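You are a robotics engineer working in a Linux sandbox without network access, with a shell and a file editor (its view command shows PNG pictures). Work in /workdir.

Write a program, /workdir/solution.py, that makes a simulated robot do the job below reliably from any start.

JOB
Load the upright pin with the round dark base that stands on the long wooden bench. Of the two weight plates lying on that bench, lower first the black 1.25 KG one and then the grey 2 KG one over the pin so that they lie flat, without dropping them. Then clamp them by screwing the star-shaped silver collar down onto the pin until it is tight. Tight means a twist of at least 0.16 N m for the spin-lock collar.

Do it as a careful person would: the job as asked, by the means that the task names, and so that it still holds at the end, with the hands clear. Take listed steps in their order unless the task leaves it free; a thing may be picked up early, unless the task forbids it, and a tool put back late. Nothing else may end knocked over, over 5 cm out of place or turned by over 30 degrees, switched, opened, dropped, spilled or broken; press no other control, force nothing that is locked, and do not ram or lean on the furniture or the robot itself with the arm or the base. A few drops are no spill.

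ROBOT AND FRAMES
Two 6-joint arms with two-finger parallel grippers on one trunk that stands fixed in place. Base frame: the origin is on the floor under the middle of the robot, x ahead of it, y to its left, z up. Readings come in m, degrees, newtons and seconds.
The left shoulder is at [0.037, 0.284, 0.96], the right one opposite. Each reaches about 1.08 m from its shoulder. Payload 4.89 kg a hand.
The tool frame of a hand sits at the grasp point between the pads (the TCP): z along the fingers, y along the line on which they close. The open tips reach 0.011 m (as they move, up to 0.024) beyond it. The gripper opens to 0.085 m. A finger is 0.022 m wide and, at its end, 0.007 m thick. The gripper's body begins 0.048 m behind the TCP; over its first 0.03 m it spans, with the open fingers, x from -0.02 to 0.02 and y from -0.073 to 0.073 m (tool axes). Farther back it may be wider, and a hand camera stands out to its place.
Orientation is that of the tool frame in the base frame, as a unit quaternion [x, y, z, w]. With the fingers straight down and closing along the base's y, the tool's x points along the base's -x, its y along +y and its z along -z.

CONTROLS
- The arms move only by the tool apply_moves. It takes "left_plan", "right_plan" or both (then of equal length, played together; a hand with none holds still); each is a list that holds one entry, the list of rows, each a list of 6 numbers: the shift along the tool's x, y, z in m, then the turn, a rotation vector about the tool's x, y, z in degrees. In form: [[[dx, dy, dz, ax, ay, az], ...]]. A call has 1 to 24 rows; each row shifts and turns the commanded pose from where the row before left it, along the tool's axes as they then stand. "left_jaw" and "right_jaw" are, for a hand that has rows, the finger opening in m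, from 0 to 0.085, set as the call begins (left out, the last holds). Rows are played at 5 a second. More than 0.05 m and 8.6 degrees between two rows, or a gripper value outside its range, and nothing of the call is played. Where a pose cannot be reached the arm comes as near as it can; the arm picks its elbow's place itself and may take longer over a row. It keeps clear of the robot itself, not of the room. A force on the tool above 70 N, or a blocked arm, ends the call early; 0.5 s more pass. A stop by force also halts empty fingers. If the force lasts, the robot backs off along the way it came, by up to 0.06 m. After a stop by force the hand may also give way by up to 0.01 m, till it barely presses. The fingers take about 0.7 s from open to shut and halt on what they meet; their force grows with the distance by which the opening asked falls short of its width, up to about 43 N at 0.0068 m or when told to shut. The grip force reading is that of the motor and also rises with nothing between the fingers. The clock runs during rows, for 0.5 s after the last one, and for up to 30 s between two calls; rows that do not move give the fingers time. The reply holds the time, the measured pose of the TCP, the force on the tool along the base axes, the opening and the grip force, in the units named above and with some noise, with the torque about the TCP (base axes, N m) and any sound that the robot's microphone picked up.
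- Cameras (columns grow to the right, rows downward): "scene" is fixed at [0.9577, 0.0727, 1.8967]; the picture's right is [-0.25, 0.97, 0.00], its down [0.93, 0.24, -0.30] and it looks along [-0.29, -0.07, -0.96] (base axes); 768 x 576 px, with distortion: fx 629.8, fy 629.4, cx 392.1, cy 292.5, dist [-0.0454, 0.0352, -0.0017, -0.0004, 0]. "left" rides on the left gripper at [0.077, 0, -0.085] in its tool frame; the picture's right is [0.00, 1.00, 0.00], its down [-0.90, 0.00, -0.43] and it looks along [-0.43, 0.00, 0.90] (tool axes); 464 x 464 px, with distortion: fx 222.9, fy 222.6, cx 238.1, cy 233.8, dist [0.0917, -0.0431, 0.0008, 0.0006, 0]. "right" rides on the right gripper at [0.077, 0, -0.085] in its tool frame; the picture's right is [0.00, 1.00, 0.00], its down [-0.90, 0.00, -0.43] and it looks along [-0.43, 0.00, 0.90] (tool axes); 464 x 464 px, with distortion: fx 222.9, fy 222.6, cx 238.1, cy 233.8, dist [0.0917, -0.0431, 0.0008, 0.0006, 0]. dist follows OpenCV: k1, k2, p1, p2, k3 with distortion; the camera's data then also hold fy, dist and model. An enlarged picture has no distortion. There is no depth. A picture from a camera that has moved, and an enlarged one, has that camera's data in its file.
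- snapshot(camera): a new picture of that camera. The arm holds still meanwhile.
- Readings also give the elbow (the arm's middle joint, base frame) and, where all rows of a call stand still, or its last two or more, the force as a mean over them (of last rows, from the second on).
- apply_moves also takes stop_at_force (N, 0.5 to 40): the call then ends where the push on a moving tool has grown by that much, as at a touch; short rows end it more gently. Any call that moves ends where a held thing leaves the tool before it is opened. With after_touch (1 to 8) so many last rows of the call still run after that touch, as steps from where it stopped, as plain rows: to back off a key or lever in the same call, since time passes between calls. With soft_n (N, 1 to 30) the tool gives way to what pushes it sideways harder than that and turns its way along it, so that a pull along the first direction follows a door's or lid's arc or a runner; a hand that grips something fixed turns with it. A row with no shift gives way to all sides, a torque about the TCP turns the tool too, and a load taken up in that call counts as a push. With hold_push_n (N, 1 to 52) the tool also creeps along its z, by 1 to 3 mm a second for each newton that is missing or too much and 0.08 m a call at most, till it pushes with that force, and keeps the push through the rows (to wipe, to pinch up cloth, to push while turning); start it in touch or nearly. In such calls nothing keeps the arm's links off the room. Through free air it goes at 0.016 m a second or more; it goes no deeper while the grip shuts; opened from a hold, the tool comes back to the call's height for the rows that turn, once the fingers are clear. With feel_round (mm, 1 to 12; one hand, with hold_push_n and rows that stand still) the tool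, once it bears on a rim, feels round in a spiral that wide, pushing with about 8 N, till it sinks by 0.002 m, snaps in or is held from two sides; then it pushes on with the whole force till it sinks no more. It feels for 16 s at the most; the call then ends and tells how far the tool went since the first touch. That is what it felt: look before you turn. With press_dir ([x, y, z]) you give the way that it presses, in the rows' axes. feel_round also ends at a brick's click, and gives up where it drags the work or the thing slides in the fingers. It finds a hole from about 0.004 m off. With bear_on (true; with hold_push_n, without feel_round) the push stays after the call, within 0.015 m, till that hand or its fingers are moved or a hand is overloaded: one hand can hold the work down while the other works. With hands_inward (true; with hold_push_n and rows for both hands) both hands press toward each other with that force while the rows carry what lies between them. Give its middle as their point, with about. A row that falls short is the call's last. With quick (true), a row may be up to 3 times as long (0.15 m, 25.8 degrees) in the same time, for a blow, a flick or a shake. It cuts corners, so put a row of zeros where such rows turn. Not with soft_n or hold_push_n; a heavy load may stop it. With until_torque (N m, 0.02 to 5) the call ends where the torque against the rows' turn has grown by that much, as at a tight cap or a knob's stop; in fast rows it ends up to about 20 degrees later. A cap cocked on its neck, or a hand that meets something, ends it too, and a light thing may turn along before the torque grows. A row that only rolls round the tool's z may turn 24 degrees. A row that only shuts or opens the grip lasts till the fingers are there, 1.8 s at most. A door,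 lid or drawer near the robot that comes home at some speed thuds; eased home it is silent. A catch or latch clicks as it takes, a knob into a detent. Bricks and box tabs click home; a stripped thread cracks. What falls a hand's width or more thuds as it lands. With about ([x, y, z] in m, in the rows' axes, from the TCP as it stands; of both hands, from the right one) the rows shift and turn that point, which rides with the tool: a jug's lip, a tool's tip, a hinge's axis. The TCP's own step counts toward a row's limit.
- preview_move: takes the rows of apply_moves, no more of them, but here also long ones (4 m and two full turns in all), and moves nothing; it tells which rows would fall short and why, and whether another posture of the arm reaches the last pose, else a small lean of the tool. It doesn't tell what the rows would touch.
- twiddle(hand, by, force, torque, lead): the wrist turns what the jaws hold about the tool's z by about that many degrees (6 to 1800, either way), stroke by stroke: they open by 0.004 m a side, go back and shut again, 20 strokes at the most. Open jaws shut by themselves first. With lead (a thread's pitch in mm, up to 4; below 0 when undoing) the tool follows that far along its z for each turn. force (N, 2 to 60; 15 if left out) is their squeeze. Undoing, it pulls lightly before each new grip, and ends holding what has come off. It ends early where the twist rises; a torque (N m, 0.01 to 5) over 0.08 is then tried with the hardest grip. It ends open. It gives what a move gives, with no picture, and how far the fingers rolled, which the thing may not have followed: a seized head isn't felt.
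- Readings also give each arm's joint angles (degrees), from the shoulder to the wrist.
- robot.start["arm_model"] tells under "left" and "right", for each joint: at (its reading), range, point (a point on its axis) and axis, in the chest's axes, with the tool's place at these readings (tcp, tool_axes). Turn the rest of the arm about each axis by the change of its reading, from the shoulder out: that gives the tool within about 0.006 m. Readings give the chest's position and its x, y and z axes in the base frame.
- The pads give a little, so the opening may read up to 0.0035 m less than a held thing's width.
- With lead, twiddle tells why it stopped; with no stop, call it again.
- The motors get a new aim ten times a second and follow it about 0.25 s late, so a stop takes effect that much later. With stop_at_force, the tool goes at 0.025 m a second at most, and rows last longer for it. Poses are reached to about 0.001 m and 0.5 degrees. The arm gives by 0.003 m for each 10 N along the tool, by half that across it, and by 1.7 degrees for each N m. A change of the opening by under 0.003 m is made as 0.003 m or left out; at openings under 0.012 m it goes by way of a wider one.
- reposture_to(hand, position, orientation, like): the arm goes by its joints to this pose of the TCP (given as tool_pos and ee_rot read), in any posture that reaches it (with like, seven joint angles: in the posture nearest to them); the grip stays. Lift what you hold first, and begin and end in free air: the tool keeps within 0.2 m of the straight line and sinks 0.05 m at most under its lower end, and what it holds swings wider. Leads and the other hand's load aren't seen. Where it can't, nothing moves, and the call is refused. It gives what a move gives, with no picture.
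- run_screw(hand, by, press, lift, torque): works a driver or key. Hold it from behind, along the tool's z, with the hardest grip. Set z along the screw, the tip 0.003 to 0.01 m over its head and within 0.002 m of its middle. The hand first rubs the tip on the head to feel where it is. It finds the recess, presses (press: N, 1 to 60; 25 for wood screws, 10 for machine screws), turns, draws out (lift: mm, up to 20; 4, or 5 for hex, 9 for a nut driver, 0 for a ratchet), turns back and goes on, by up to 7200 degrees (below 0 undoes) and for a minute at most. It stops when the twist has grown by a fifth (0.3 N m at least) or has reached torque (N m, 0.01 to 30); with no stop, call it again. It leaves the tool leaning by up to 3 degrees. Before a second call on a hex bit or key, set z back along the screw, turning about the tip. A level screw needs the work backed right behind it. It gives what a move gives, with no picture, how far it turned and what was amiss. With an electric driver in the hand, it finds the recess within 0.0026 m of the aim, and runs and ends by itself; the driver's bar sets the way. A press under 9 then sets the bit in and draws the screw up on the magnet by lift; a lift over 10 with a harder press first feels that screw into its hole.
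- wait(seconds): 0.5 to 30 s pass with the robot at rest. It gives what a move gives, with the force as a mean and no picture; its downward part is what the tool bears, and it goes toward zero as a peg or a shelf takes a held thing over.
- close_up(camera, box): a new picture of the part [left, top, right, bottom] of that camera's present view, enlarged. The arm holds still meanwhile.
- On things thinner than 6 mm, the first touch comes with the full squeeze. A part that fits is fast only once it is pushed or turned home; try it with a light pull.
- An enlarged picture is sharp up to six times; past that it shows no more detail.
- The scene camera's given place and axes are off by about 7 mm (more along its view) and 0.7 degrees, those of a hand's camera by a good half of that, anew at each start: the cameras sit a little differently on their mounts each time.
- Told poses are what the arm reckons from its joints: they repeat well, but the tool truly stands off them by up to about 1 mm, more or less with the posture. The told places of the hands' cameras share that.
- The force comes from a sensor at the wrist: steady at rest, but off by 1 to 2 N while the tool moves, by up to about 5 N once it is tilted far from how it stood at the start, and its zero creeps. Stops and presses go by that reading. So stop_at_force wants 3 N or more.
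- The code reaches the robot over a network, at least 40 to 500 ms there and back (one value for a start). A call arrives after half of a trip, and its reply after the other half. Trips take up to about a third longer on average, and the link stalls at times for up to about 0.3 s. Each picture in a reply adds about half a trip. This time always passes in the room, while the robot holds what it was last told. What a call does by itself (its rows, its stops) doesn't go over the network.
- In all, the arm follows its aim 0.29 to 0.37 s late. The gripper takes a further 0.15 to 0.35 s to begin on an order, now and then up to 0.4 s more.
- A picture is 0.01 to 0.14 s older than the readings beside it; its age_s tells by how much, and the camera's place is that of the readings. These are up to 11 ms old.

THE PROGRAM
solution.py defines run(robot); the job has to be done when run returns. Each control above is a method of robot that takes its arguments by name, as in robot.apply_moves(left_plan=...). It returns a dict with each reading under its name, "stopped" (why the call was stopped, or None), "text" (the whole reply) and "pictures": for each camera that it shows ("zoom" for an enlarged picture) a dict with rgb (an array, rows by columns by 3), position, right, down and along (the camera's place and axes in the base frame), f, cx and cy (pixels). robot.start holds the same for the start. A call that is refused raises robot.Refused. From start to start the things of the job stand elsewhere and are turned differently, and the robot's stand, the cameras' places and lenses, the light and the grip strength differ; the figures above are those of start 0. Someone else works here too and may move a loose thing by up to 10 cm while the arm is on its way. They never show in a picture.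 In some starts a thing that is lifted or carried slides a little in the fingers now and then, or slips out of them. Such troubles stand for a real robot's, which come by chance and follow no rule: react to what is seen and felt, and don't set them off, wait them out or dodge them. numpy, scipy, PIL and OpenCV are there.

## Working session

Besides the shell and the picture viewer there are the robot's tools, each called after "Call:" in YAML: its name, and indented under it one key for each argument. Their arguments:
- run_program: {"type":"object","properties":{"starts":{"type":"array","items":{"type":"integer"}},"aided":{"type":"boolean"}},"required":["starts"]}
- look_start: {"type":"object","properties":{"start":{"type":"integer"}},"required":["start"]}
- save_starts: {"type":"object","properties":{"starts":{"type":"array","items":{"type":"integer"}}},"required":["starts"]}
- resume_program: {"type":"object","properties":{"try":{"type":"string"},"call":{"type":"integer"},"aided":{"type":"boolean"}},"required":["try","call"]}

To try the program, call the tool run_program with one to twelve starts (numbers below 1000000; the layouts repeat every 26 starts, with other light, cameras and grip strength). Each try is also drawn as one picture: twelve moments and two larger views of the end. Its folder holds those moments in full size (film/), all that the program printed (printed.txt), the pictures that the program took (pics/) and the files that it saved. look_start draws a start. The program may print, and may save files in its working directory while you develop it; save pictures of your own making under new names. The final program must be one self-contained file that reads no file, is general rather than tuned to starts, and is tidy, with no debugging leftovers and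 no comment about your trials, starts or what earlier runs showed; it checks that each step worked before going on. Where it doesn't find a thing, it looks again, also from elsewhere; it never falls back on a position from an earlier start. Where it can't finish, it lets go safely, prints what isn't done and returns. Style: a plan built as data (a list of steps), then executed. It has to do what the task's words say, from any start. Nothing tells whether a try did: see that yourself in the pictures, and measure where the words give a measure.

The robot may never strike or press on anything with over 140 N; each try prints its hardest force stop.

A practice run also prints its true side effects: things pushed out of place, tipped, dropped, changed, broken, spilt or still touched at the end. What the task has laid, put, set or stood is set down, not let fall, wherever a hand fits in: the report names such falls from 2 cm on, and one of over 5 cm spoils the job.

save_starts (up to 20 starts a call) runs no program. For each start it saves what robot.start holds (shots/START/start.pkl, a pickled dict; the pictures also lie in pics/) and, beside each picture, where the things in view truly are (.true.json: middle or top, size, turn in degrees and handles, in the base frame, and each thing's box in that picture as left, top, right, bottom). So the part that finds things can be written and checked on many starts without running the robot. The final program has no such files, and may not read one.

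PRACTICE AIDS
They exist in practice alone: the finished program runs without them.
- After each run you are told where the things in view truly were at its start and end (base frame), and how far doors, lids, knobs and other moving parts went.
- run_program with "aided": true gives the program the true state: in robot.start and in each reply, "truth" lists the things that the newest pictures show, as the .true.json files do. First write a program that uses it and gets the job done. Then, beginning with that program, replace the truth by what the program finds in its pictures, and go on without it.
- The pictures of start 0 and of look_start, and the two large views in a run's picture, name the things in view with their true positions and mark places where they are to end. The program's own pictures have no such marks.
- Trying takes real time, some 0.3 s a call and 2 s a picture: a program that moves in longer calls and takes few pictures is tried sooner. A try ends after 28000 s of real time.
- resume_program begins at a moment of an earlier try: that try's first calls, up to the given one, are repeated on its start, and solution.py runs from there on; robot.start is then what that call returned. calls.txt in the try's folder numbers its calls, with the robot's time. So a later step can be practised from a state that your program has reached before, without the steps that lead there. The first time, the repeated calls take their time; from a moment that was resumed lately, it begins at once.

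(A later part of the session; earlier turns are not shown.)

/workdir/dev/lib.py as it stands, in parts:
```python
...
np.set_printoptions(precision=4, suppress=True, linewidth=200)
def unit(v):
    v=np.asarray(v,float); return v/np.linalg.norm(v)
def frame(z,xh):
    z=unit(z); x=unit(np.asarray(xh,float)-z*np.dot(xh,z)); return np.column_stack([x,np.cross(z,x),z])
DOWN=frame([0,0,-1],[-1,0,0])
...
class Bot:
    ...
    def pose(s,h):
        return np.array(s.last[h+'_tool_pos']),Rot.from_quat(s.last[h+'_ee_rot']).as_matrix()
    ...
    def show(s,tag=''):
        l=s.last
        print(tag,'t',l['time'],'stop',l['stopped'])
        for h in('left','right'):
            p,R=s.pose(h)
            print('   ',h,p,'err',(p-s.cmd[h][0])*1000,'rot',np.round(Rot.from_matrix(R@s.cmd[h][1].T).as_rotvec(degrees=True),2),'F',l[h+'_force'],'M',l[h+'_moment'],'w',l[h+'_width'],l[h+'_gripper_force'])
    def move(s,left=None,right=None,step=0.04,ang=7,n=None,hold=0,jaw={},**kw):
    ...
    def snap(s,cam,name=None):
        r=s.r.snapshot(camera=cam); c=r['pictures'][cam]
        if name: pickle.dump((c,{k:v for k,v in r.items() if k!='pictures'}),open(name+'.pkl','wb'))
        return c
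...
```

View /workdir/v/a.png

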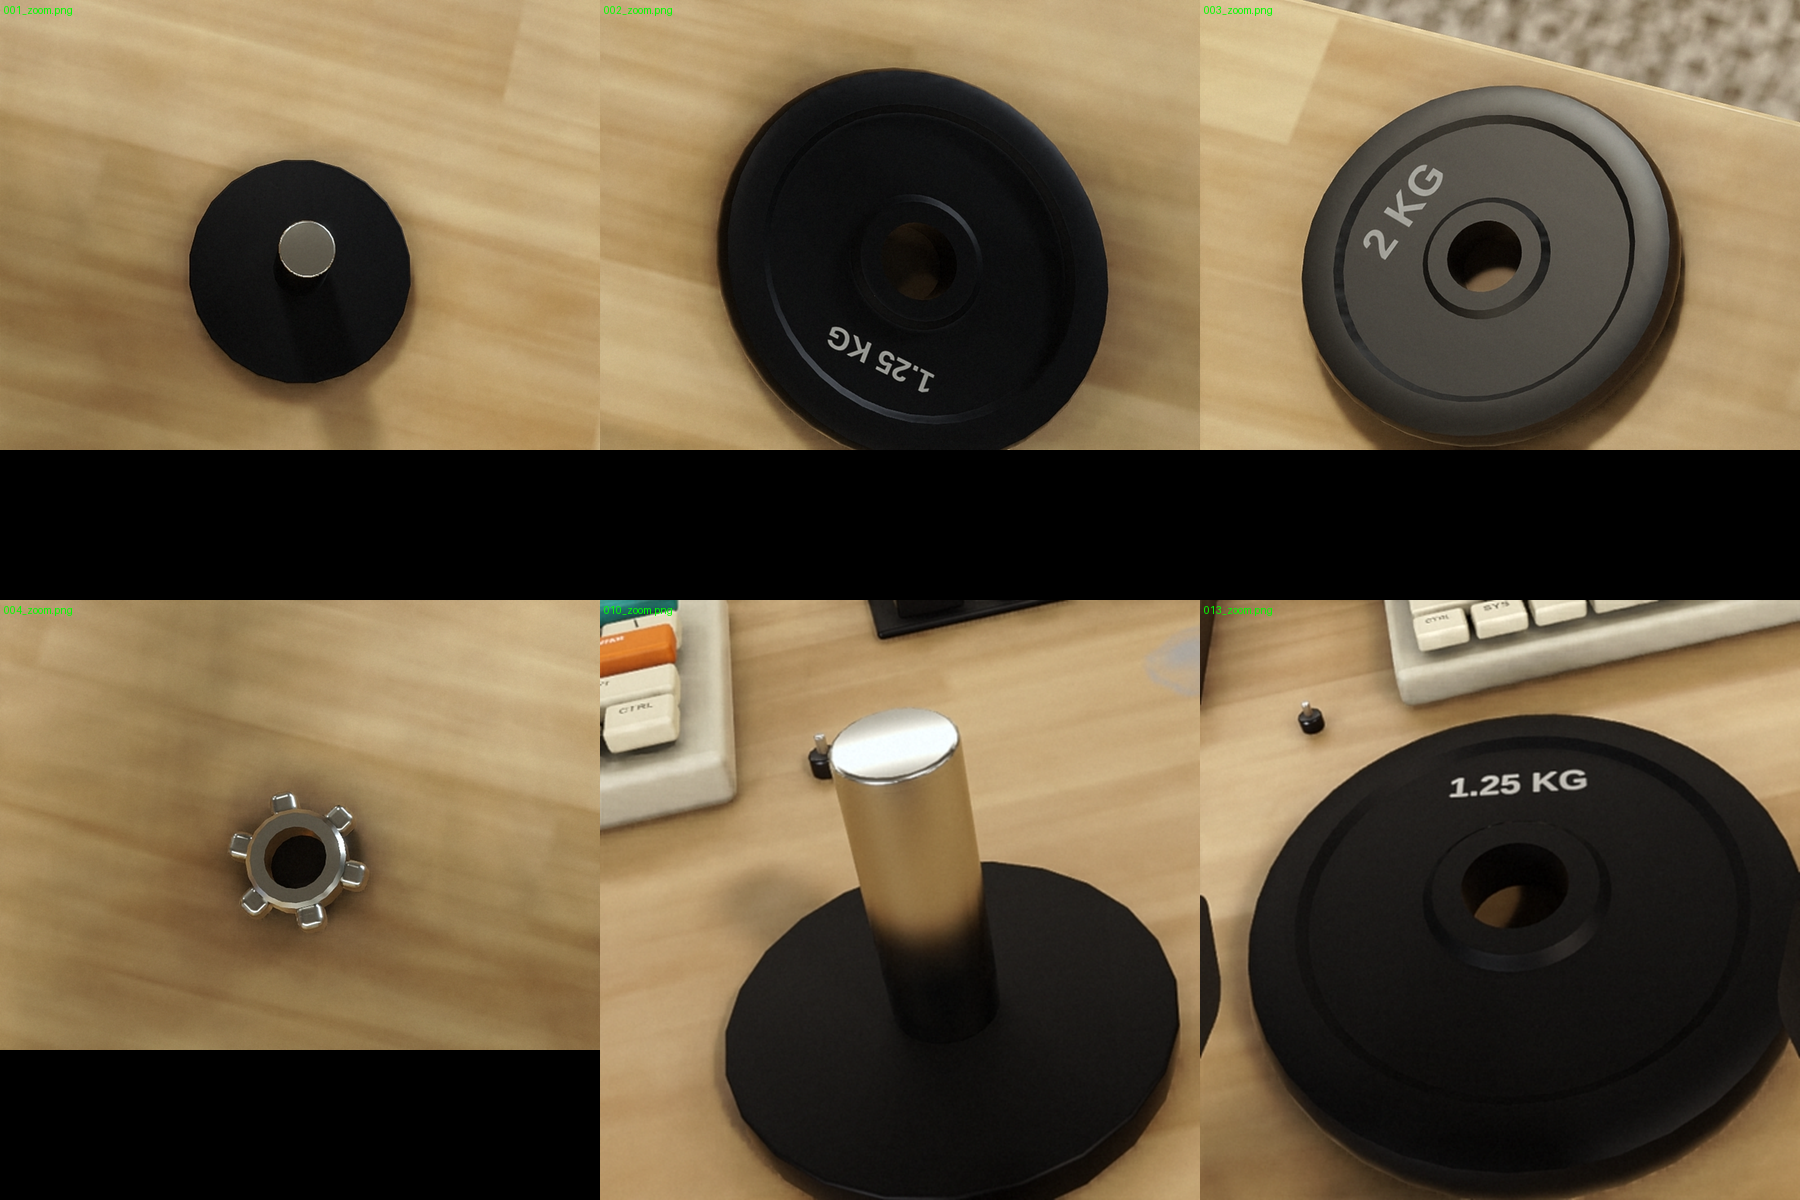

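```bash
cd /workdir; cat > dev/kin.py <<'EOF'
def fk(m,q,chest=np.array([0,0,0.96])):
    R=np.eye(3);t=np.zeros(3)
    for a,p,q0,qi in zip(m['axis'],m['point'],m['at'],q):
        a=np.array(a);p=np.array(p)
        if not a.any(): continue
        r=Rot.from_rotvec(unit(a)*np.radians(qi-q0)).as_matrix()
        t=t+R@(p-r@p);R=R@r
    return R@np.array(m['tcp'])+t+chest,R@np.array(m['tool_axes']).T
def stretch(h,p,R):
    s=1 if h=='left' else -1
    W=p-0.242*R[:,2]-np.array([0.06,0.42*s,0.96])
    r=np.hypot(W[0],W[1]); yaw=np.arctan2(W[1],W[0])+s*np.arcsin(0.134/r)
    f=np.array([np.cos(yaw),np.sin(yaw),0]); n=np.array([-f[1],f[0],0])
    a=unit(np.cross(R[:,2],n))
    V=W-0.1*a
    return np.hypot(V@f,V[2])
def side(c,ang,r,z,alpha):
    u=np.array([np.cos(np.radians(ang)),np.sin(np.radians(ang)),0]); al=np.radians(alpha)
    R=frame(-u*np.sin(al)+np.array([0,0,-np.cos(al)]),u)
    return np.array([c[0],c[1],z])+u*r,R
EOF
cat dev/lib.py dev/kin.py > /tmp/t.py; cat >> /tmp/t.py <<'EOF'
d=pickle.load(open('shots/0/start.pkl','rb'));M=d['arm_model']
for h,q in(('left',[13.8,18.7,0,97.1,115.7,90,13.7]),('right',[-1.7,5.9,0,113.2,119,89.9,-1.7]),('left',[30,50,0,20,60,70,40]),('right',[30,50,0,20,90,110,-40])):
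    p,R=fk(M[h],q); e=np.radians(q[3]); print(h,p,stretch(h,p,R),np.sqrt(.425**2+.392**2+2*.425*.392*np.cos(e)))
for al in (0,15,25):
    print('alpha',al)
    for x in (0.70,0.75,0.8,0.85,0.9,0.95):
        row=[]
        for y in (0,0.1,0.15,0.2,0.25,0.3,0.35,0.4,0.45):
            best=min((max(stretch(h,*side((x,y),a+o,0.088,z,al)) for h,o in(('left',0),('right',180)) for z in(0.795,0.88)),a) for a in range(40,141,10))
            row.append('%.3f/%3d'%best)
        print(x,*row)
EOF
python3 /tmp/t.py
```

```text
left [0.5998 0.1495 0.9498] 0.5413789039594136 0.5413917139650993
right [ 0.5496 -0.3001  0.9499] 0.4505547792956108 0.45058579174702684
left [ 0.6036 -0.1442  1.126 ] 0.8046194735126334 0.8046083402785884
right [0.7841 0.0572 1.1878] 0.8046437916855969 0.8046083402785884
alpha 0
0.7 0.630/ 90 0.649/ 50 0.677/ 40 0.711/ 40 0.746/ 50 0.782/ 50 0.820/ 50 0.858/ 50 0.898/ 50
0.75 0.674/ 90 0.691/ 60 0.714/ 40 0.747/ 40 0.781/ 40 0.816/ 50 0.852/ 50 0.889/ 50 0.928/ 50
0.8 0.718/ 90 0.733/ 60 0.753/ 40 0.784/ 40 0.817/ 40 0.851/ 40 0.886/ 50 0.922/ 50 0.959/ 50
0.85 0.764/ 90 0.776/ 60 0.793/ 40 0.823/ 40 0.854/ 40 0.887/ 40 0.921/ 40 0.956/ 50 0.992/ 50
0.9 0.810/ 90 0.823/ 60 0.837/ 50 0.862/ 40 0.892/ 40 0.924/ 40 0.957/ 40 0.991/ 40 1.026/ 50
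0.95 0.856/ 90 0.871/ 70 0.879/ 50 0.903/ 40 0.932/ 40 0.962/ 40 0.994/ 40 1.027/ 40 1.062/ 40
alpha 15
0.7 0.600/ 90 0.622/ 80 0.632/ 70 0.651/ 60 0.680/ 50 0.717/ 50 0.754/ 50 0.793/ 50 0.833/ 50
0.75 0.646/ 90 0.665/ 80 0.673/ 70 0.689/ 60 0.716/ 50 0.751/ 50 0.787/ 50 0.825/ 50 0.863/ 50
0.8 0.692/ 90 0.709/ 80 0.714/ 70 0.730/ 60 0.753/ 50 0.786/ 40 0.821/ 50 0.858/ 50 0.895/ 50
0.85 0.739/ 90 0.753/ 80 0.759/ 70 0.779/ 60 0.799/ 60 0.822/ 40 0.857/ 40 0.892/ 50 0.928/ 50
0.9 0.786/ 90 0.798/ 80 0.808/ 70 0.825/ 70 0.839/ 60 0.861/ 50 0.893/ 40 0.927/ 40 0.962/ 50
0.95 0.834/ 90 0.844/ 80 0.857/ 70 0.868/ 70 0.880/ 60 0.901/ 50 0.930/ 40 0.963/ 40 0.998/ 40
alpha 25
0.7 0.582/ 90 0.593/ 80 0.619/ 80 0.627/ 70 0.649/ 60 0.680/ 50 0.716/ 50 0.755/ 50 0.795/ 50
0.75 0.629/ 90 0.640/ 80 0.661/ 80 0.667/ 70 0.697/ 70 0.717/ 60 0.749/ 50 0.786/ 50 0.825/ 50
0.8 0.677/ 90 0.689/ 80 0.705/ 80 0.715/ 70 0.737/ 70 0.755/ 60 0.783/ 50 0.819/ 50 0.857/ 50
0.85 0.724/ 90 0.738/ 80 0.749/ 80 0.764/ 70 0.778/ 70 0.799/ 60 0.826/ 60 0.854/ 50 0.890/ 50
0.9 0.772/ 90 0.787/ 80 0.794/ 80 0.814/ 70 0.820/ 70 0.848/ 70 0.864/ 60 0.890/ 50 0.925/ 50
0.95 0.821/ 90 0.836/ 80 0.839/ 80 0.861/ 80 0.863/ 70 0.889/ 70 0.903/ 60 0.934/ 50 0.961/ 50
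```

```bash
cd /workdir; cat > dev/mk.sh <<'EOF'
#!/bin/bash
cat /workdir/dev/lib.py /workdir/dev/kin.py "$1" > /workdir/solution.py
EOF
cat > dev/e2.py <<'EOF'
def run(robot):
    b=Bot(robot)
    gr=np.array([0.735,-0.397]);bl=np.array([0.796,0.407]);pin=np.array([0.803,0.082])
    def touch(h,xy,z0,z1,tag):
        b.move(**{h:([*xy,max(z0,b.cmd[h][0][2])],DOWN)})
        b.move(**{h:([*xy,z0],DOWN)})
        b.move(**{h:([*xy,z1],DOWN)},step=0.0015,stop_at_force=3)
        p=b.pose(h)[0]; print(tag,p,b.last[h+'_force'],b.last['stopped'])
        b.move(**{h:([*xy,z0],DOWN)})
    b.move(left=([0.72,0.25,0.9],DOWN),right=([0.735,-0.25,0.9],DOWN),jaw={'left':0,'right':0})
    touch('right',[0.735,-0.25],0.83,0.797,'bench R')
    for ov in (0.001,0.002,0.004,0.008,0.016):
        touch('right',gr+[0.078+0.011-ov,0],0.83,0.806,'grey ov %g'%ov)
    touch('right',gr+[0.0,0.045],0.83,0.806,'grey web')
    b.move(right=([0.6,-0.3,0.95],DOWN))
    touch('left',[0.72,0.25],0.83,0.797,'bench L')
    for ov in (0.001,0.002,0.004,0.008,0.016):
        touch('left',bl-[0.08+0.011-ov,0],0.83,0.806,'black ov %g'%ov)
    b.move(left=([0.72,0.25,0.9],DOWN))
    touch('left',pin-[0.05,0],0.83,0.8,'base')
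    b.move(left=([0.753,0.082,0.9],DOWN))
    touch('left',pin,0.895,0.87,'top')
    print([t for t in b.last['truth'] if 'key' not in t['name']])
EOF
dev/mk.sh dev/e2.py
```

```text
(no output)
```

Call:
run_program:
  starts: [0]
  aided: true

```text
start 0: the program ran to its end; ended at 91 s after 64 calls; force stops 0; side effects: none; picture: runs/004_start0/film.png
truly, at the start (base frame, m): weight plate middle [0.796, 0.407, 0.79], turned -103.0 degrees; loading pin middle [0.803, 0.082, 0.819], turned -83.0 degrees; weight plate middle [0.735, -0.397, 0.79], turned 164.0 degrees
truly, at the end (base frame, m): weight plate middle [0.796, 0.407, 0.79], turned -103.0 degrees; loading pin middle [0.803, 0.082, 0.819], turned -83.0 degrees; weight plate middle [0.735, -0.397, 0.79], turned 164.0 degrees; thumb screw middle [0.92, 0.1, 0.786], turned 30.0 degrees; cream keyboard second control key middle [0.926, 0.149, 0.806], slid to -0.0 (shut 0.0, open 0.004); cream keyboard menu key middle [0.926, 0.173, 0.806], slid to -0.0 (shut 0.0, open 0.004); cream keyboard second shift key middle [0.945, 0.163, 0.806], slid to -0.0 (shut 0.0, open 0.004); cream keyboard fn key middle [0.926, 0.197, 0.806], slid to -0.0 (shut 0.0, open 0.004); orange keycap middle [0.964, 0.159, 0.806], turned -90.0 degrees; cream keyboard query key middle [0.945, 0.199, 0.806], slid to -0.0 (shut 0.0, open 0.004); cream keyboard second alt key middle [0.926, 0.22, 0.806], slid to -0.0 (shut 0.0, open 0.004); cream keyboard slash key middle [0.983, 0.152, 0.806], slid to -0.0 (shut 0.0, open 0.004); cream keyboard quote key middle [0.964, 0.19, 0.806], slid to -0.0 (shut 0.0, open 0.004); cream keyboard dot key middle [0.945, 0.218, 0.806], slid to -0.0 (shut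 0.0, open 0.004); cream keyboard right bracket key middle [0.983, 0.175, 0.806], slid to -0.0 (shut 0.0, open 0.004); cream keyboard semicolon key middle [0.964, 0.209, 0.806], slid to -0.0 (shut 0.0, open 0.004)
truly, parts that move: cream keyboard second alt key slides from 0 (shut) to 4 (open) mm: -0 at the start, -0 to -0 on the way, -0 at the end; cream keyboard space key slides from 0 (shut) to 4 (open) mm: -0 at the start, -0 to -0 on the way, -0 at the end; cream keyboard fn key slides from 0 (shut) to 4 (open) mm: -0 at the start, -0 to -0 on the way, -0 at the end; cream keyboard menu key slides from 0 (shut) to 4 (open) mm: -0 at the start, -0 to -0 on the way, -0 at the end; cream keyboard m key slides from 0 (shut) to 4 (open) mm: -0 at the start, -0 to -0 on the way, -0 at the end; cream keyboard comma key slides from 0 (shut) to 4 (open) mm: -0 at the start, -0 to -0 on the way, -0 at the end; cream keyboard n key slides from 0 (shut) to 4 (open) mm: -0 at the start, -0 to -0 on the way, -0 at the end; cream keyboard dot key slides from 0 (shut) to 4 (open) mm: -0 at the start, -0 to -0 on the way, -0 at the end
ar along as the tool got
grey web [ 0.7345 -0.3522  0.8237] [-0.2, 0.6, 1.1] stopped in row 7 (right hand): the force on the tool changed by as much as was asked; the commanded pose now lies on the row's line, as far along as the tool got
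bench L [0.7194 0.2496 0.8039] [-0.2, 0.3, 0.2] stopped in row 20 (left hand): the force on the tool changed by as much as was asked; the commanded pose now lies on the row's line, as far along as the tool got
black ov 0.001 [0.7055 0.4069 0.8238] [-0.5, -0.2, 0.2] stopped in row 7 (left hand): the force on the tool changed by as much as was asked; the commanded pose now lies on the row's line, as far along as the tool got
black ov 0.002 [0.7068 0.4074 0.8238] [-0.1, 0.5, 0.9] stopped in row 7 (left hand): the force on the tool changed by as much as was asked; the commanded pose now lies on the row's line, as far along as the tool got
black ov 0.004 [0.7092 0.4069 0.824 ] [0.1, -0.3, 0.1] stopped in row 7 (left hand): the force on the tool changed by as much as was asked; the commanded pose now lies on the row's line, as far along as the tool got
black ov 0.008 [0.713  0.4067 0.824 ] [-0.2, 0.2, 0.6] stopped in row 7 (left hand): the force on the tool changed by as much as was asked; the commanded pose now lies on the row's line, as far along as the tool got
black ov 0.016 [0.7212 0.4075 0.824 ] [0.1, 0.2, 0.5] stopped in row 7 (left hand): the force on the tool changed by as much as was asked; the commanded pose now lies on the row's line, as far along as the tool got
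base [0.7532 0.082  0.8139] [-0.7, -0.5, 0.9] stopped in row 14 (left hand): the force on the tool changed by as much as was asked; the commanded pose now lies on the row's line, as far along as the tool got
top [0.8021 0.0816 0.8818] [-0.1, 0.0, 0.1] stopped in row 12 (left hand): the force on the tool changed by as much as was asked; the commanded pose now lies on the row's line, as far along as the tool got
[{'name': 'weight plate', 'centre': [0.796, 0.407, 0.79], 'size': [0.16, 0.16, 0.02], 'yaw': -103.0, 'tilt': 0, 'foot_top_z': [0.78, 0.8]}, {'name': 'loading pin', 'centre': [0.803, 0.082, 0.819], 'size': [0.1, 0.1, 0.078], 'yaw': -83.0, 'tilt': 0, 'foot_top_z': [0.78, 0.858]}, {'name': 'weight plate', 'centre': [0.735, -0.397, 0.79], 'size': [0.156, 0.156, 0.02], 'yaw': 164.0, 'tilt': 0, 'foot_top_z': [0.78, 0.8]}, {'name': 'thumb screw', 'centre': [0.92, 0.1, 0.786], 'size': [0.01, 0.01, 0.013], 'yaw': 30.0, 'tilt': 0, 'foot_top_z': [0.78, 0.793]}]
```

```bash
cd /workdir; cut -c1-75 runs/004_start0/printed.txt | head -16
```

```text
bench R [ 0.7349 -0.2498  0.8039] [0.0, 0.3, 0.6] stopped in row 20 (right 
grey ov 0.001 [ 0.8232 -0.3972  0.8238] [-0.5, 0.6, 1.3] stopped in row 7 (
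grey ov 0.002 [ 0.8219 -0.3965  0.8239] [-0.1, 0.6, 1.0] stopped in row 7 (
grey ov 0.004 [ 0.8199 -0.3969  0.8238] [0.0, 0.4, 0.9] stopped in row 7 (r
grey ov 0.008 [ 0.8164 -0.3973  0.8239] [-0.4, -0.3, 0.5] stopped in row 7 
grey ov 0.016 [ 0.8085 -0.3972  0.8238] [-0.4, 0.7, 1.1] stopped in row 7 (
grey web [ 0.7345 -0.3522  0.8237] [-0.2, 0.6, 1.1] stopped in row 7 (right
bench L [0.7194 0.2496 0.8039] [-0.2, 0.3, 0.2] stopped in row 20 (left han
black ov 0.001 [0.7055 0.4069 0.8238] [-0.5, -0.2, 0.2] stopped in row 7 (l
black ov 0.002 [0.7068 0.4074 0.8238] [-0.1, 0.5, 0.9] stopped in row 7 (le
black ov 0.004 [0.7092 0.4069 0.824 ] [0.1, -0.3, 0.1] stopped in row 7 (le
black ov 0.008 [0.713  0.4067 0.824 ] [-0.2, 0.2, 0.6] stopped in row 7 (le
black ov 0.016 [0.7212 0.4075 0.824 ] [0.1, 0.2, 0.5] stopped in row 7 (lef
base [0.7532 0.082  0.8139] [-0.7, -0.5, 0.9] stopped in row 14 (left hand)
top [0.8021 0.0816 0.8818] [-0.1, 0.0, 0.1] stopped in row 12 (left hand): 
[{'name': 'weight plate', 'centre': [0.796, 0.407, 0.79], 'size': [0.16, 0.
```

```bash
cd /workdir; cat > dev/e3.py <<'EOF'
def ext(w): return 0.024-0.0572*(1-np.sqrt(1-((w/2-0.006)/0.0572)**2))
def tr(b):
    b.snap('scene'); r=b.r.snapshot(camera='scene')
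    print('   TRUTH',[(t['name'][:7],t['centre'],t['yaw'],t['tilt']) for t in r['truth'] if t['name'] in('weight plate','loading pin','spin-lock collar')])
def wall(b,h,c,to,R0):
    s=1 if h=='left' else -1
    off=np.array([0,0.046*s,0])
    b.move(**{h:(np.array([*c,0.90])+off,DOWN)},jaw={h:0.085})
    b.move(**{h:(np.array([*c,0.83])+off,DOWN)},step=0.02)
    b.move(**{h:(np.array([*c,0.80])+off,DOWN)},step=0.005,stop_at_force=6); b.show('in hole')
    b.move(**{h:b.cmd[h]},jaw={h:0.0},hold=4); b.show('shut')
    b.move(**{h:(np.array([*c,0.812])+off,DOWN)},step=0.004,hold=3); b.show('lift'); tr(b)
    b.move(**{h:(np.array([*to,0.812])+off,DOWN)},step=0.015,hold=3); b.show('carry'); tr(b)
    b.move(**{h:(np.array([*to,0.80])+off,DOWN)},step=0.003,hold=3); b.show('down')
    b.move(**{h:b.cmd[h]},jaw={h:0.085},hold=4)
    b.move(**{h:(np.array([*to,0.92])+off,DOWN)},step=0.02); tr(b)
def two(b,c,R0,pin,zseat,ang,F=40,al=15,w=0.06):
    a=np.radians(al); r=np.sqrt(R0**2-(w/2)**2)+0.011*np.cos(a)+ext(w)*np.sin(a)
    z=0.78+0.003+0.011*np.sin(a)+ext(w)*np.cos(a)
    def both(c,r,z): return dict(left=side(c,ang,r,z,al),right=side(c,ang+180,r,z,al))
    b.move(**both(c,r+0.03,0.93),jaw={'left':w,'right':w}); b.show('above')
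    b.move(**both(c,r+0.008,z+0.03),step=0.02)
    b.move(**both(c,r+0.008,z),step=0.005,stop_at_force=6); b.show('beside')
    b.move(**both(c,r+0.002,z),step=0.002)
    kw=dict(hold_push_n=F,hands_inward=True)
    b.move(left=b.cmd['left'],right=b.cmd['right'],hold=10,**kw); b.show('squeeze'); print(b.last['text'][-400:])
    b.last=b.r.wait(seconds=1); b.show('wait')
    def shift(d,**k):
        b.move(left=(b.cmd['left'][0]+d,None),right=(b.cmd['right'][0]+d,None),**k)
    shift([0,0,0.015],step=0.003,hold=3,**kw); b.show('lift'); tr(b)
    b.snap('left');b.snap('right')
    shift([0,0,0.07],step=0.01,hold=3,**kw); b.show('lift2'); tr(b)
    mid=(b.pose('left')[0]+b.pose('right')[0])/2
    shift([pin[0]-mid[0],pin[1]-mid[1],0],step=0.012,hold=3,**kw); b.show('over'); tr(b)
    print('mid',(b.pose('left')[0]+b.pose('right')[0])/2)
    b.snap('left');b.snap('right')
    shift([0,0,-0.02],step=0.002,hold=0,stop_at_force=5); b.show('enter'); tr(b)
    if b.last['stopped']: return False
    mid=(b.pose('left')[0]+b.pose('right')[0])/2
    shift([0,0,z+zseat-0.78-0.003-mid[2]],step=0.004,hold=0,stop_at_force=5); b.show('seat'); tr(b)
    b.move(**both(pin,r+0.01,b.pose('left')[0][2]),step=0.002); b.show('release')
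    b.move(**both(pin,r+0.04,0.95),step=0.02); tr(b)
    return True
def run(robot):
    b=Bot(robot)
    gr=np.array([0.735,-0.397]);bl=np.array([0.796,0.407]);pin=np.array([0.803,0.082])
    wall(b,'left',bl,[0.76,0.27],0.08)
    if not two(b,[0.76,0.27],0.08,pin,0.79,55): return
    b.move(left=([0.6,0.3,0.95],DOWN))
    wall(b,'right',gr,[0.735,-0.24],0.078)
    two(b,[0.735,-0.24],0.078,pin,0.81,115)
EOF
dev/mk.sh dev/e3.py
```

```text
(no output)
```

Call:
run_program:
  starts: [0]
  aided: true

```text
start 0: the program ran to its end; ended at 131 s after 84 calls; force stops 0; side effects: none; picture: runs/005_start0/film.png
truly, at the start (base frame, m): weight plate middle [0.796, 0.407, 0.79], turned -103.0 degrees; loading pin middle [0.803, 0.082, 0.819], turned -83.0 degrees; weight plate middle [0.735, -0.397, 0.79], turned 164.0 degrees
truly, at the end (base frame, m): weight plate middle [0.764, 0.274, 0.79], turned -101.0 degrees; loading pin middle [0.82, 0.152, 0.819], turned -87.0 degrees; weight plate middle [0.736, -0.308, 0.79], turned 169.0 degrees; spin-lock collar middle [0.849, -0.032, 0.791], turned -119.0 degrees; thumb screw middle [0.92, 0.1, 0.786], turned 30.0 degrees; cream keyboard second control key middle [0.926, 0.149, 0.806], slid to -0.0 (shut 0.0, open 0.004); cream keyboard menu key middle [0.926, 0.173, 0.806], slid to -0.0 (shut 0.0, open 0.004); cream keyboard second shift key middle [0.945, 0.163, 0.806], slid to -0.0 (shut 0.0, open 0.004); cream keyboard fn key middle [0.926, 0.197, 0.806], slid to -0.0 (shut 0.0, open 0.004); orange keycap middle [0.964, 0.159, 0.806], turned -90.0 degrees; cream keyboard second alt key middle [0.926, 0.22, 0.806], slid to -0.0 (shut 0.0, open 0.004); cream keyboard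 query key middle [0.945, 0.199, 0.806], slid to -0.0 (shut 0.0, open 0.004); cream keyboard quote key middle [0.964, 0.19, 0.806], slid to -0.0 (shut 0.0, open 0.004); cream keyboard dot key middle [0.945, 0.218, 0.806], slid to -0.0 (shut 0.0, open 0.004); cream keyboard slash key middle [0.983, 0.152, 0.806], slid to -0.0 (shut 0.0, open 0.004); rechargeable battery middle [1.012, 0.054, 0.808], turned -90.0 degrees
truly, parts that move: cream keyboard control key slides from 0 (shut) to 4 (open) mm: -0 at the start, -0 to -0 on the way, -0 at the end; cream keyboard sys key slides from 0 (shut) to 4 (open) mm: -0 at the start, -0 to -0 on the way, -0 at the end; cream keyboard shift key slides from 0 (shut) to 4 (open) mm: -0 at the start, -0 to -0 on the way, -0 at the end; cream keyboard alt key slides from 0 (shut) to 4 (open) mm: -0 at the start, -0 to -0 on the way, -0 at the end; cream keyboard z key slides from 0 (shut) to 4 (open) mm: -0 at the start, -0 to -0 on the way, -0 at the end; cream keyboard caps key slides from 0 (shut) to 4 (open) mm: -0 at the start, -0 to -0 on the way, -0 at the end; cream keyboard x key slides from 0 (shut) to 4 (open) mm: -0 at the start, -0 to -0 on the way, -0 at the end; cream keyboard a key slides from 0 (shut) to 4 (open) mm: -0 at the start, -0 to -0 on the way, -0 at the end
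6] rot [ 0.14  0.29 -0.58] F [-4.9, 9.9, 0.7] M [0.07, 0.07, -0.41] w 0.0607 1.2
    right [ 0.7538 -0.2776  0.8073] err [-19.0119  43.488    3.3694] rot [ 0.15 -0.39  0.06] F [1.6, -0.9, 7.6] M [-0.19, -0.01, 0.03] w 0.0645 2.9
lift t 118.4 stop stopped in row 4 (right hand): the held thing left the tool; the commanded pose is now the measured one
    left [ 0.7209 -0.2067  0.8046] err [0. 0. 0.] rot [0. 0. 0.] F [0.2, -0.2, -0.3] M [0.05, -0.01, -0.02] w 0.0605 0.1
    right [ 0.7499 -0.269   0.8125] err [0. 0. 0.] rot [0. 0. 0.] F [-1.3, 2.9, 6.2] M [-0.12, 0.03, 0.01] w 0.0645 1.0
   TRUTH [('weight ', [0.764, 0.274, 0.79], -101.0, 0), ('loading', [0.803, 0.082, 0.819], -83.0, 0), ('weight ', [0.734, -0.305, 0.79], 169.0, 0), ('spin-lo', [0.82, -0.12, 0.791], -90.0, 0)]
lift2 t 120.3 stop stopped in row 3 (right hand): the held thing left the tool; the commanded pose is now the measured one
    left [ 0.7233 -0.2101  0.8117] err [0. 0. 0.] rot [0. 0. 0.] F [0.0, 0.2, -0.6] M [0.0, -0.04, -0.03] w 0.0605 0.4
    right [ 0.7473 -0.2644  0.8213] err [0. 0. 0.] rot [0. 0. 0.] F [-2.0, 4.4, 8.2] M [-0.17, 0.11, -0.03] w 0.0572 0.8
   TRUTH [('weight ', [0.764, 0.274, 0.79], -101.0, 0), ('loading', [0.803, 0.082, 0.819], -83.0, 0), ('weight ', [0.736, -0.308, 0.79], 168.0, 0), ('spin-lo', [0.82, -0.12, 0.791], -90.0, 0)]
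over t 128.4 stop None
    left [0.7972 0.0979 0.8117] err [  6.2  -11.25   0.  ] rot [-4.41 -2.53  0.09] F [-16.4, 31.7, -9.3] M [-3.17, -1.84, -0.05] w 0.0605 0.1
    right [0.814  0.0632 0.8213] err [-1.    8.35  0.  ] rot [ 5.28  2.32 -0.46] F [16.8, -30.6, 9.0] M [2.99, 1.82, 0.04] w 0.0601 0.0
   TRUTH [('weight ', [0.764, 0.274, 0.79], -101.0, 0), ('loading', [0.821, 0.151, 0.819], -87.0, 0), ('weight ', [0.736, -0.308, 0.79], 169.0, 0), ('spin-lo', [0.849, -0.032, 0.791], -119.0, 0)]
mid [0.8056 0.0806 0.8165]
enter t 130.7 stop stopped in row 4 (right hand): the force on the tool changed by as much as was asked (hand on the other arm); the commanded pose now lies on the row's line, as far along as the tool got
    left [0.7977 0.0974 0.8111] err [0. 0. 0.] rot [0. 0. 0.] F [0.4, 0.1, -0.8] M [0.0, -0.01, -0.04] w 0.0605 0.1
    right [0.8135 0.0644 0.82  ] err [0. 0. 0.] rot [0. 0. 0.] F [-0.5, 0.2, 0.1] M [-0.09, -0.07, -0.03] w 0.0601 0.0
   TRUTH [('weight ', [0.764, 0.274, 0.79], -101.0, 0), ('loading', [0.82, 0.152, 0.819], -87.0, 0), ('weight ', [0.736, -0.308, 0.79], 169.0, 0), ('spin-lo', [0.849, -0.032, 0.791], -119.0, 0)]
```

```bash
cd /workdir; grep -v "^\(left\|right\|chest\)" runs/005_start0/printed.txt | cut -c1-190 | sed -n '1,2p;4,5p;7,8p;10,12p;14,16p;18,45p'; ls runs/005_start0/pics | grep png | tr '\n' ' '
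```

```text
in hole t 6.4 stop None
    left [0.796  0.4532 0.7998] err [ 0.   0.2 -0.2] rot [0. 0. 0.] F [0.3, -0.1, 0.2] M [0.02, 0.04, 0.0] w 0.0851 0.0
shut t 8.8 stop None
    left [0.7958 0.4527 0.8005] err [-0.2 -0.3  0.5] rot [-0.11  0.   -0.11] F [-0.1, -0.3, 0.1] M [0.3, 0.29, 0.26] w 0.0689 42.3
lift t 10.9 stop None
    left [0.7964 0.4529 0.812 ] err [ 0.4 -0.1  0. ] rot [0.23 0.23 0.  ] F [0.0, -0.1, -12.8] M [0.59, 0.0, -0.01] w 0.0689 42.3
   TRUTH [('weight ', [0.796, 0.407, 0.802], -102.0, 0), ('loading', [0.803, 0.082, 0.819], -83.0, 0), ('weight ', [0.735, -0.397, 0.79], 164.0, 0)]
carry t 14.7 stop None
    left [0.7604 0.3164 0.8123] err [0.4 0.4 0.3] rot [0.23 0.11 0.  ] F [0.2, 0.4, -12.5] M [0.5, 0.03, -0.01] w 0.0689 42.1
   TRUTH [('weight ', [0.76, 0.271, 0.802], -102.0, 0), ('loading', [0.803, 0.082, 0.819], -83.0, 0), ('weight ', [0.735, -0.397, 0.79], 164.0, 0)]
down t 17.4 stop None
    left [0.7607 0.3165 0.8005] err [0.7 0.5 0.5] rot [-0.11  0.   -0.11] F [-0.6, -0.3, -9.5] M [0.47, 0.16, 0.01] w 0.0689 42.2
   TRUTH [('weight ', [0.76, 0.271, 0.79], -103.0, 0), ('loading', [0.803, 0.082, 0.819], -83.0, 0), ('weight ', [0.735, -0.397, 0.79], 164.0, 0)]
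above t 26.9 stop None
    left [0.8289 0.3682 0.93  ] err [0.2815 0.2027 0.    ] rot [0.08 0.2  0.12] F [0.0, -0.6, -0.6] M [0.05, 0.0, -0.03] w 0.0605 0.1
    right [0.6913 0.1719 0.9304] err [-0.0815 -0.1027  0.4   ] rot [0.07 0.   0.15] F [-0.3, -0.8, 0.8] M [0.06, -0.03, 0.01] w 0.0605 0.0
beside t 30.8 stop None
    left [0.816  0.3497 0.8048] err [ 0.0002 -0.276   0.8694] rot [0.08 0.22 0.27] F [0.3, -0.3, 0.1] M [0.04, 0.03, -0.03] w 0.0605 0.1
    right [0.7043 0.1901 0.8044] err [0.2998 0.076  0.4694] rot [ 0.14 -0.09  0.04] F [0.1, -0.2, 1.0] M [-0.02, 0.03, 0.0] w 0.0605 0.2
squeeze t 36.1 stop None
    left [0.8108 0.3451 0.8059] err [-1.7583  0.0389  1.9694] rot [ 1.78 -0.86  1.96] F [24.3, 30.1, -6.7] M [0.6, -0.2, 0.87] w 0.0612 3.5
    right [0.7106 0.1998 0.8041] err [3.1583 4.8611 0.1694] rot [-1.72  0.69 -0.79] F [-27.2, -31.3, 7.0] M [-0.6, 0.02, -0.46] w 0.0596 12.2
t: [-0.6, 0.02, -0.46]
wait t 37.8 stop None
    left [0.8108 0.3451 0.8059] err [-1.7583  0.0389  1.9694] rot [ 1.78 -0.86  1.96] F [24.2, 30.0, -6.6] M [0.61, -0.2, 0.88] w 0.0612 4.4
    right [0.7107 0.1998 0.8041] err [3.2583 4.8611 0.1694] rot [-1.72  0.69 -0.79] F [-27.0, -31.5, 6.9] M [-0.58, 0.02, -0.45] w 0.0596 12.1
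lift t 41.0 stop stopped in row 9 (right hand): the held thing left the tool; the commanded pose is now the measured one
    left [0.811  0.3438 0.8227] err [0. 0. 0.] rot [0. 0. 0.] F [-0.3, -0.8, 0.5] M [0.11, -0.03, -0.04] w 0.0504 0.0
    right [0.7107 0.199  0.8094] err [0. 0. 0.] rot [0. 0. 0.] F [-1.1, -1.4, 0.1] M [0.02, -0.17, -0.06] w 0.0605 0.1
   TRUTH [('weight ', [0.763, 0.271, 0.79], -101.0, 0), ('loading', [0.803, 0.082, 0.819], -83.0, 0), ('weight ', [0.735, -0.397, 0.79], 164.0, 0)]
lift2 t 44.7 stop None
    left [0.7795 0.2991 0.8888] err [-31.5 -44.7  -3.9] rot [-2.14  1.7  -0.38] F [11.8, 12.9, 0.9] M [-1.28, 1.17, -0.2] w 0.0605 0.2
    right [0.7469 0.2505 0.8848] err [36.2 51.5  5.4] rot [ 1.67 -1.65  0.74] F [-11.3, -12.4, -0.6] M [1.14, -1.08, 0.33] w 0.0601 0.1
   TRUTH [('weight ', [0.764, 0.274, 0.79], -101.0, 0), ('loading', [0.803, 0.082, 0.819], -83.0, 0), ('weight ', [0.735, -0.397, 0.79], 164.0, 0)]
over t 49.9 stop None
    left [0.8135 0.1014 0.8874] err [-37.3 -49.6  -5.3] rot [-4.54  3.17 -0.51] F [22.6, 27.0, -4.1] M [-2.58, 2.08, -0.49] w 0.0605 0.0
    right [0.7852 0.0606 0.8835] err [34.7 54.4  4.1] rot [ 4.07 -2.39  1.24] F [-22.3, -27.0, 4.5] M [2.77, -2.22, 0.57] w 0.0601 0.0
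   TRUTH [('weight ', [0.764, 0.274, 0.79], -101.0, 0), ('loading', [0.803, 0.082, 0.819], -83.0, 0), ('weight ', [0.735, -0.397, 0.79], 164.0, 0)]
mid [0.7994 0.081  0.8854]
enter t 53.6 stop None
000_left.png 000_right.png 000_scene.png 007_scene.png 008_scene.png 010_scene.png 011_scene.png 016_scene.png 017_scene.png 027_scene.png 028_scene.png 029_left.png 030_right.png 032_scene.png 033_scene.png 035_scene.png 036_scene.png 037_left.png 038_right.png 040_scene.png 041_scene.png 043_scene.png 044_scene.png 047_scene.png 048_scene.png 058_scene.png 059_scene.png 061_scene.png 062_scene.png 067_scene.png 068_scene.png 080_scene.png 081_scene.png 082_left.png 083_right.png 085_scene.png 086_scene.png 090_scene.png 091_scene.png 092_left.png 093_right.png 095_scene.png 096_scene.png 
```

View /workdir/runs/005_start0/film.png

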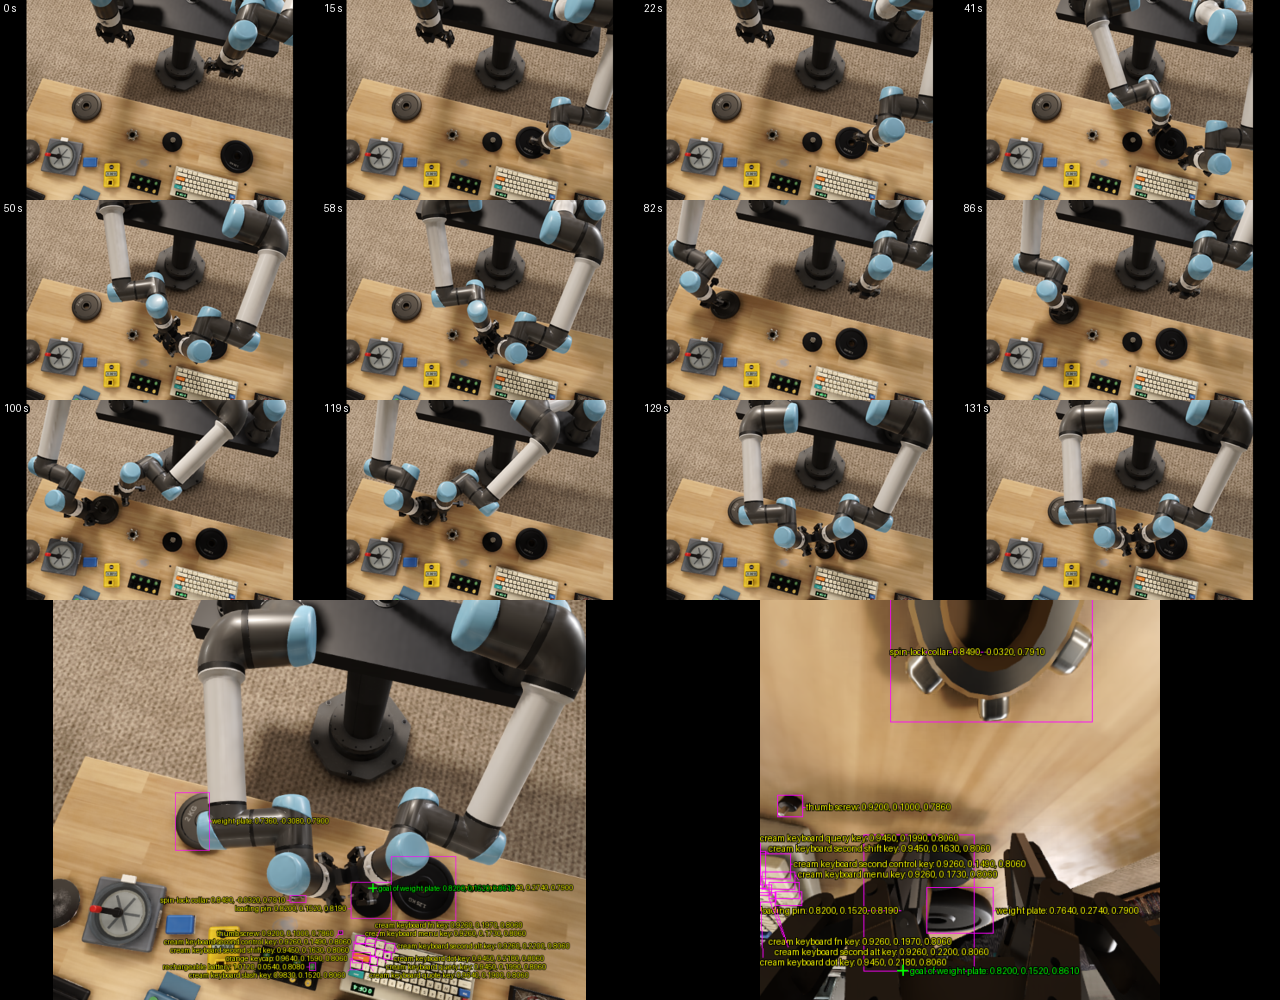

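```bash
cd /workdir; grep -A3 "^beside\|^squeeze" runs/005_start0/printed.txt | cut -c1-170 | tail -9; sed -n 17,24p runs/005_start0/calls.txt
python3 - <<'EOF'
s=open('dev/lib.py').read()
s=s.replace("def unit(v):","""import builtins
LOG=open('log.txt','w')
def print(*a):
    builtins.print(*a,file=LOG,flush=True)
def unit(v):""",1)
s=s.replace("print(tag,'t',l['time'],'stop',l['stopped'])","print(tag,'t',l['time'],'stop',(l['stopped'] or '')[:70])")
s=s.replace("print('   ',h,p,'err',(p-s.cmd[h][0])*1000,'rot',np.round(Rot.from_matrix(R@s.cmd[h][1].T).as_rotvec(degrees=True),2)","print('  ',h[0],p,'e',np.round((p-s.cmd[h][0])*1000,1),'r',np.round(Rot.from_matrix(R@s.cmd[h][1].T).as_rotvec(degrees=True),1)")
open('dev/lib.py','w').write(s)
EOF
cat > dev/e4.py <<'EOF'
def tr(b):
    r=b.r.snapshot(camera='scene')
    print('   TRUTH',[(t['centre'],t['yaw'],t['tilt']) for t in r['truth'] if t['name'] in('weight plate',) and t['centre'][1]>-0.1])
def run(robot):
    b=Bot(robot); b.show('start')
    u=np.array([np.cos(np.radians(55)),np.sin(np.radians(55)),0])
    def sq(d):
        b.move(left=(b.cmd['left'][0]-u*d,None),right=(b.cmd['right'][0]+u*d,None),n=2,hold=2)
    def shift(d,**k):
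        b.move(left=(b.cmd['left'][0]+d,None),right=(b.cmd['right'][0]+d,None),**k)
    for i in range(14):
        sq(0.004 if i==0 else 0.0015); 
        f=(np.dot(b.last['left_force'],u)-np.dot(b.last['right_force'],u))/2
        if f>3: b.show('sq')
        if f>35: break
    b.snap('left');b.snap('right')
    for i in range(7):
        shift([0,0,0.002 if i<4 else 0.005],n=2,hold=2); b.show('up'); tr(b)
        if b.last['stopped']: break
    b.snap('left');b.snap('right')
EOF
dev/mk.sh dev/e4.py
```

```text
t: [-0.6, 0.02, -0.46]
--
beside t 102.2 stop stopped in row 6 (right hand): the force on the tool changed by as much as was asked; the commanded pose now lies on the row's line, as far along as t
    left [ 0.6506 -0.2146  0.8169] err [0. 0. 0.] rot [0. 0. 0.] F [0.5, -0.1, -1.1] M [-0.01, 0.02, -0.03] w 0.0605 0.1
    right [ 0.7757 -0.3266  0.821 ] err [0. 0. 0.] rot [0. 0. 0.] F [0.0, 0.3, 1.6] M [-0.11, 0.09, 0.03] w 0.0601 0.4
squeeze t 115.5 stop None
    left [ 0.7182 -0.201   0.8039] err [ 21.0119 -42.088   -0.0306] rot [ 0.14  0.29 -0.58] F [-5.4, 9.8, 0.7] M [0.08, 0.01, -0.41] w 0.0607 1.2
    right [ 0.7538 -0.2777  0.8078] err [-19.0119  43.388    3.8694] rot [-0.19 -0.71  0.05] F [1.4, -0.8, 8.7] M [-0.19, 0.03, 0.04] w 0.0636 3.1
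.04]
17 28.6 s apply_moves
18 30.8 s apply_moves
19 32.4 s apply_moves
20 36.1 s apply_moves
21 37.8 s wait
22 41.0 s apply_moves
23 41.1 s snapshot
24 41.3 s snapshot
```

Call:
resume_program:
  try: "runs/005_start0"
  call: 19
  aided: true

```text
start 0: the program ran to its end; ended at 51 s after 16 calls; force stops 0; side effects: plate is still touched; picture: runs/006_start0/film.png
truly, at the start (base frame, m): weight plate middle [0.796, 0.407, 0.79], turned -103.0 degrees; loading pin middle [0.803, 0.082, 0.819], turned -83.0 degrees; weight plate middle [0.735, -0.397, 0.79], turned 164.0 degrees
truly, at the end (base frame, m): weight plate middle [0.762, 0.271, 0.79], turned -105.0 degrees; loading pin middle [0.803, 0.082, 0.819], turned -83.0 degrees; weight plate middle [0.735, -0.397, 0.79], turned 164.0 degrees; cream keyboard alt key middle [0.926, 0.363, 0.806], slid to -0.0 (shut 0.0, open 0.004); cream keyboard sys key middle [0.926, 0.387, 0.806], slid to -0.0 (shut 0.0, open 0.004); cream keyboard space key middle [0.926, 0.292, 0.806], slid to -0.0 (shut 0.0, open 0.004); cream keyboard control key middle [0.926, 0.41, 0.806], slid to -0.0 (shut 0.0, open 0.004); cream keyboard x key middle [0.945, 0.351, 0.806], slid to -0.0 (shut 0.0, open 0.004); cream keyboard c key middle [0.945, 0.332, 0.806], slid to -0.0 (shut 0.0, open 0.004); cream keyboard z key middle [0.945, 0.37, 0.806], slid to -0.0 (shut 0.0, open 0.004); cream keyboard v key middle [0.945, 0.313, 0.806], slid to -0.0 (shut 0.0, open 0.004); cream keyboard b key middle [0.945, 0.294, 0.806], slid to -0.0 (shut 0.0, open 0.004); cream keyboard shift key middle [0.945, 0.401, 0.806], slid to -0.0 (shut 0.0, open 0.004); cream keyboard n key middle [0.945, 0.275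, 0.806], slid to -0.0 (shut 0.0, open 0.004); cream keyboard d key middle [0.964, 0.342, 0.806], slid to -0.0 (shut 0.0, open 0.004); cream keyboard s key middle [0.964, 0.361, 0.806], slid to -0.0 (shut 0.0, open 0.004)
truly, parts that move: cream keyboard control key slides from 0 (shut) to 4 (open) mm: -0 at the start, -0 to -0 on the way, -0 at the end; cream keyboard sys key slides from 0 (shut) to 4 (open) mm: -0 at the start, -0 to -0 on the way, -0 at the end; cream keyboard shift key slides from 0 (shut) to 4 (open) mm: -0 at the start, -0 to -0 on the way, -0 at the end; cream keyboard alt key slides from 0 (shut) to 4 (open) mm: -0 at the start, -0 to -0 on the way, -0 at the end; cream keyboard z key slides from 0 (shut) to 4 (open) mm: -0 at the start, -0 to -0 on the way, -0 at the end; cream keyboard caps key slides from 0 (shut) to 4 (open) mm: -0 at the start, -0 to -0 on the way, -0 at the end; cream keyboard x key slides from 0 (shut) to 4 (open) mm: -0 at the start, -0 to -0 on the way, -0 at the end; cream keyboard a key slides from 0 (shut) to 4 (open) mm: -0 at the start, -0 to -0 on the way, -0 at the end
```

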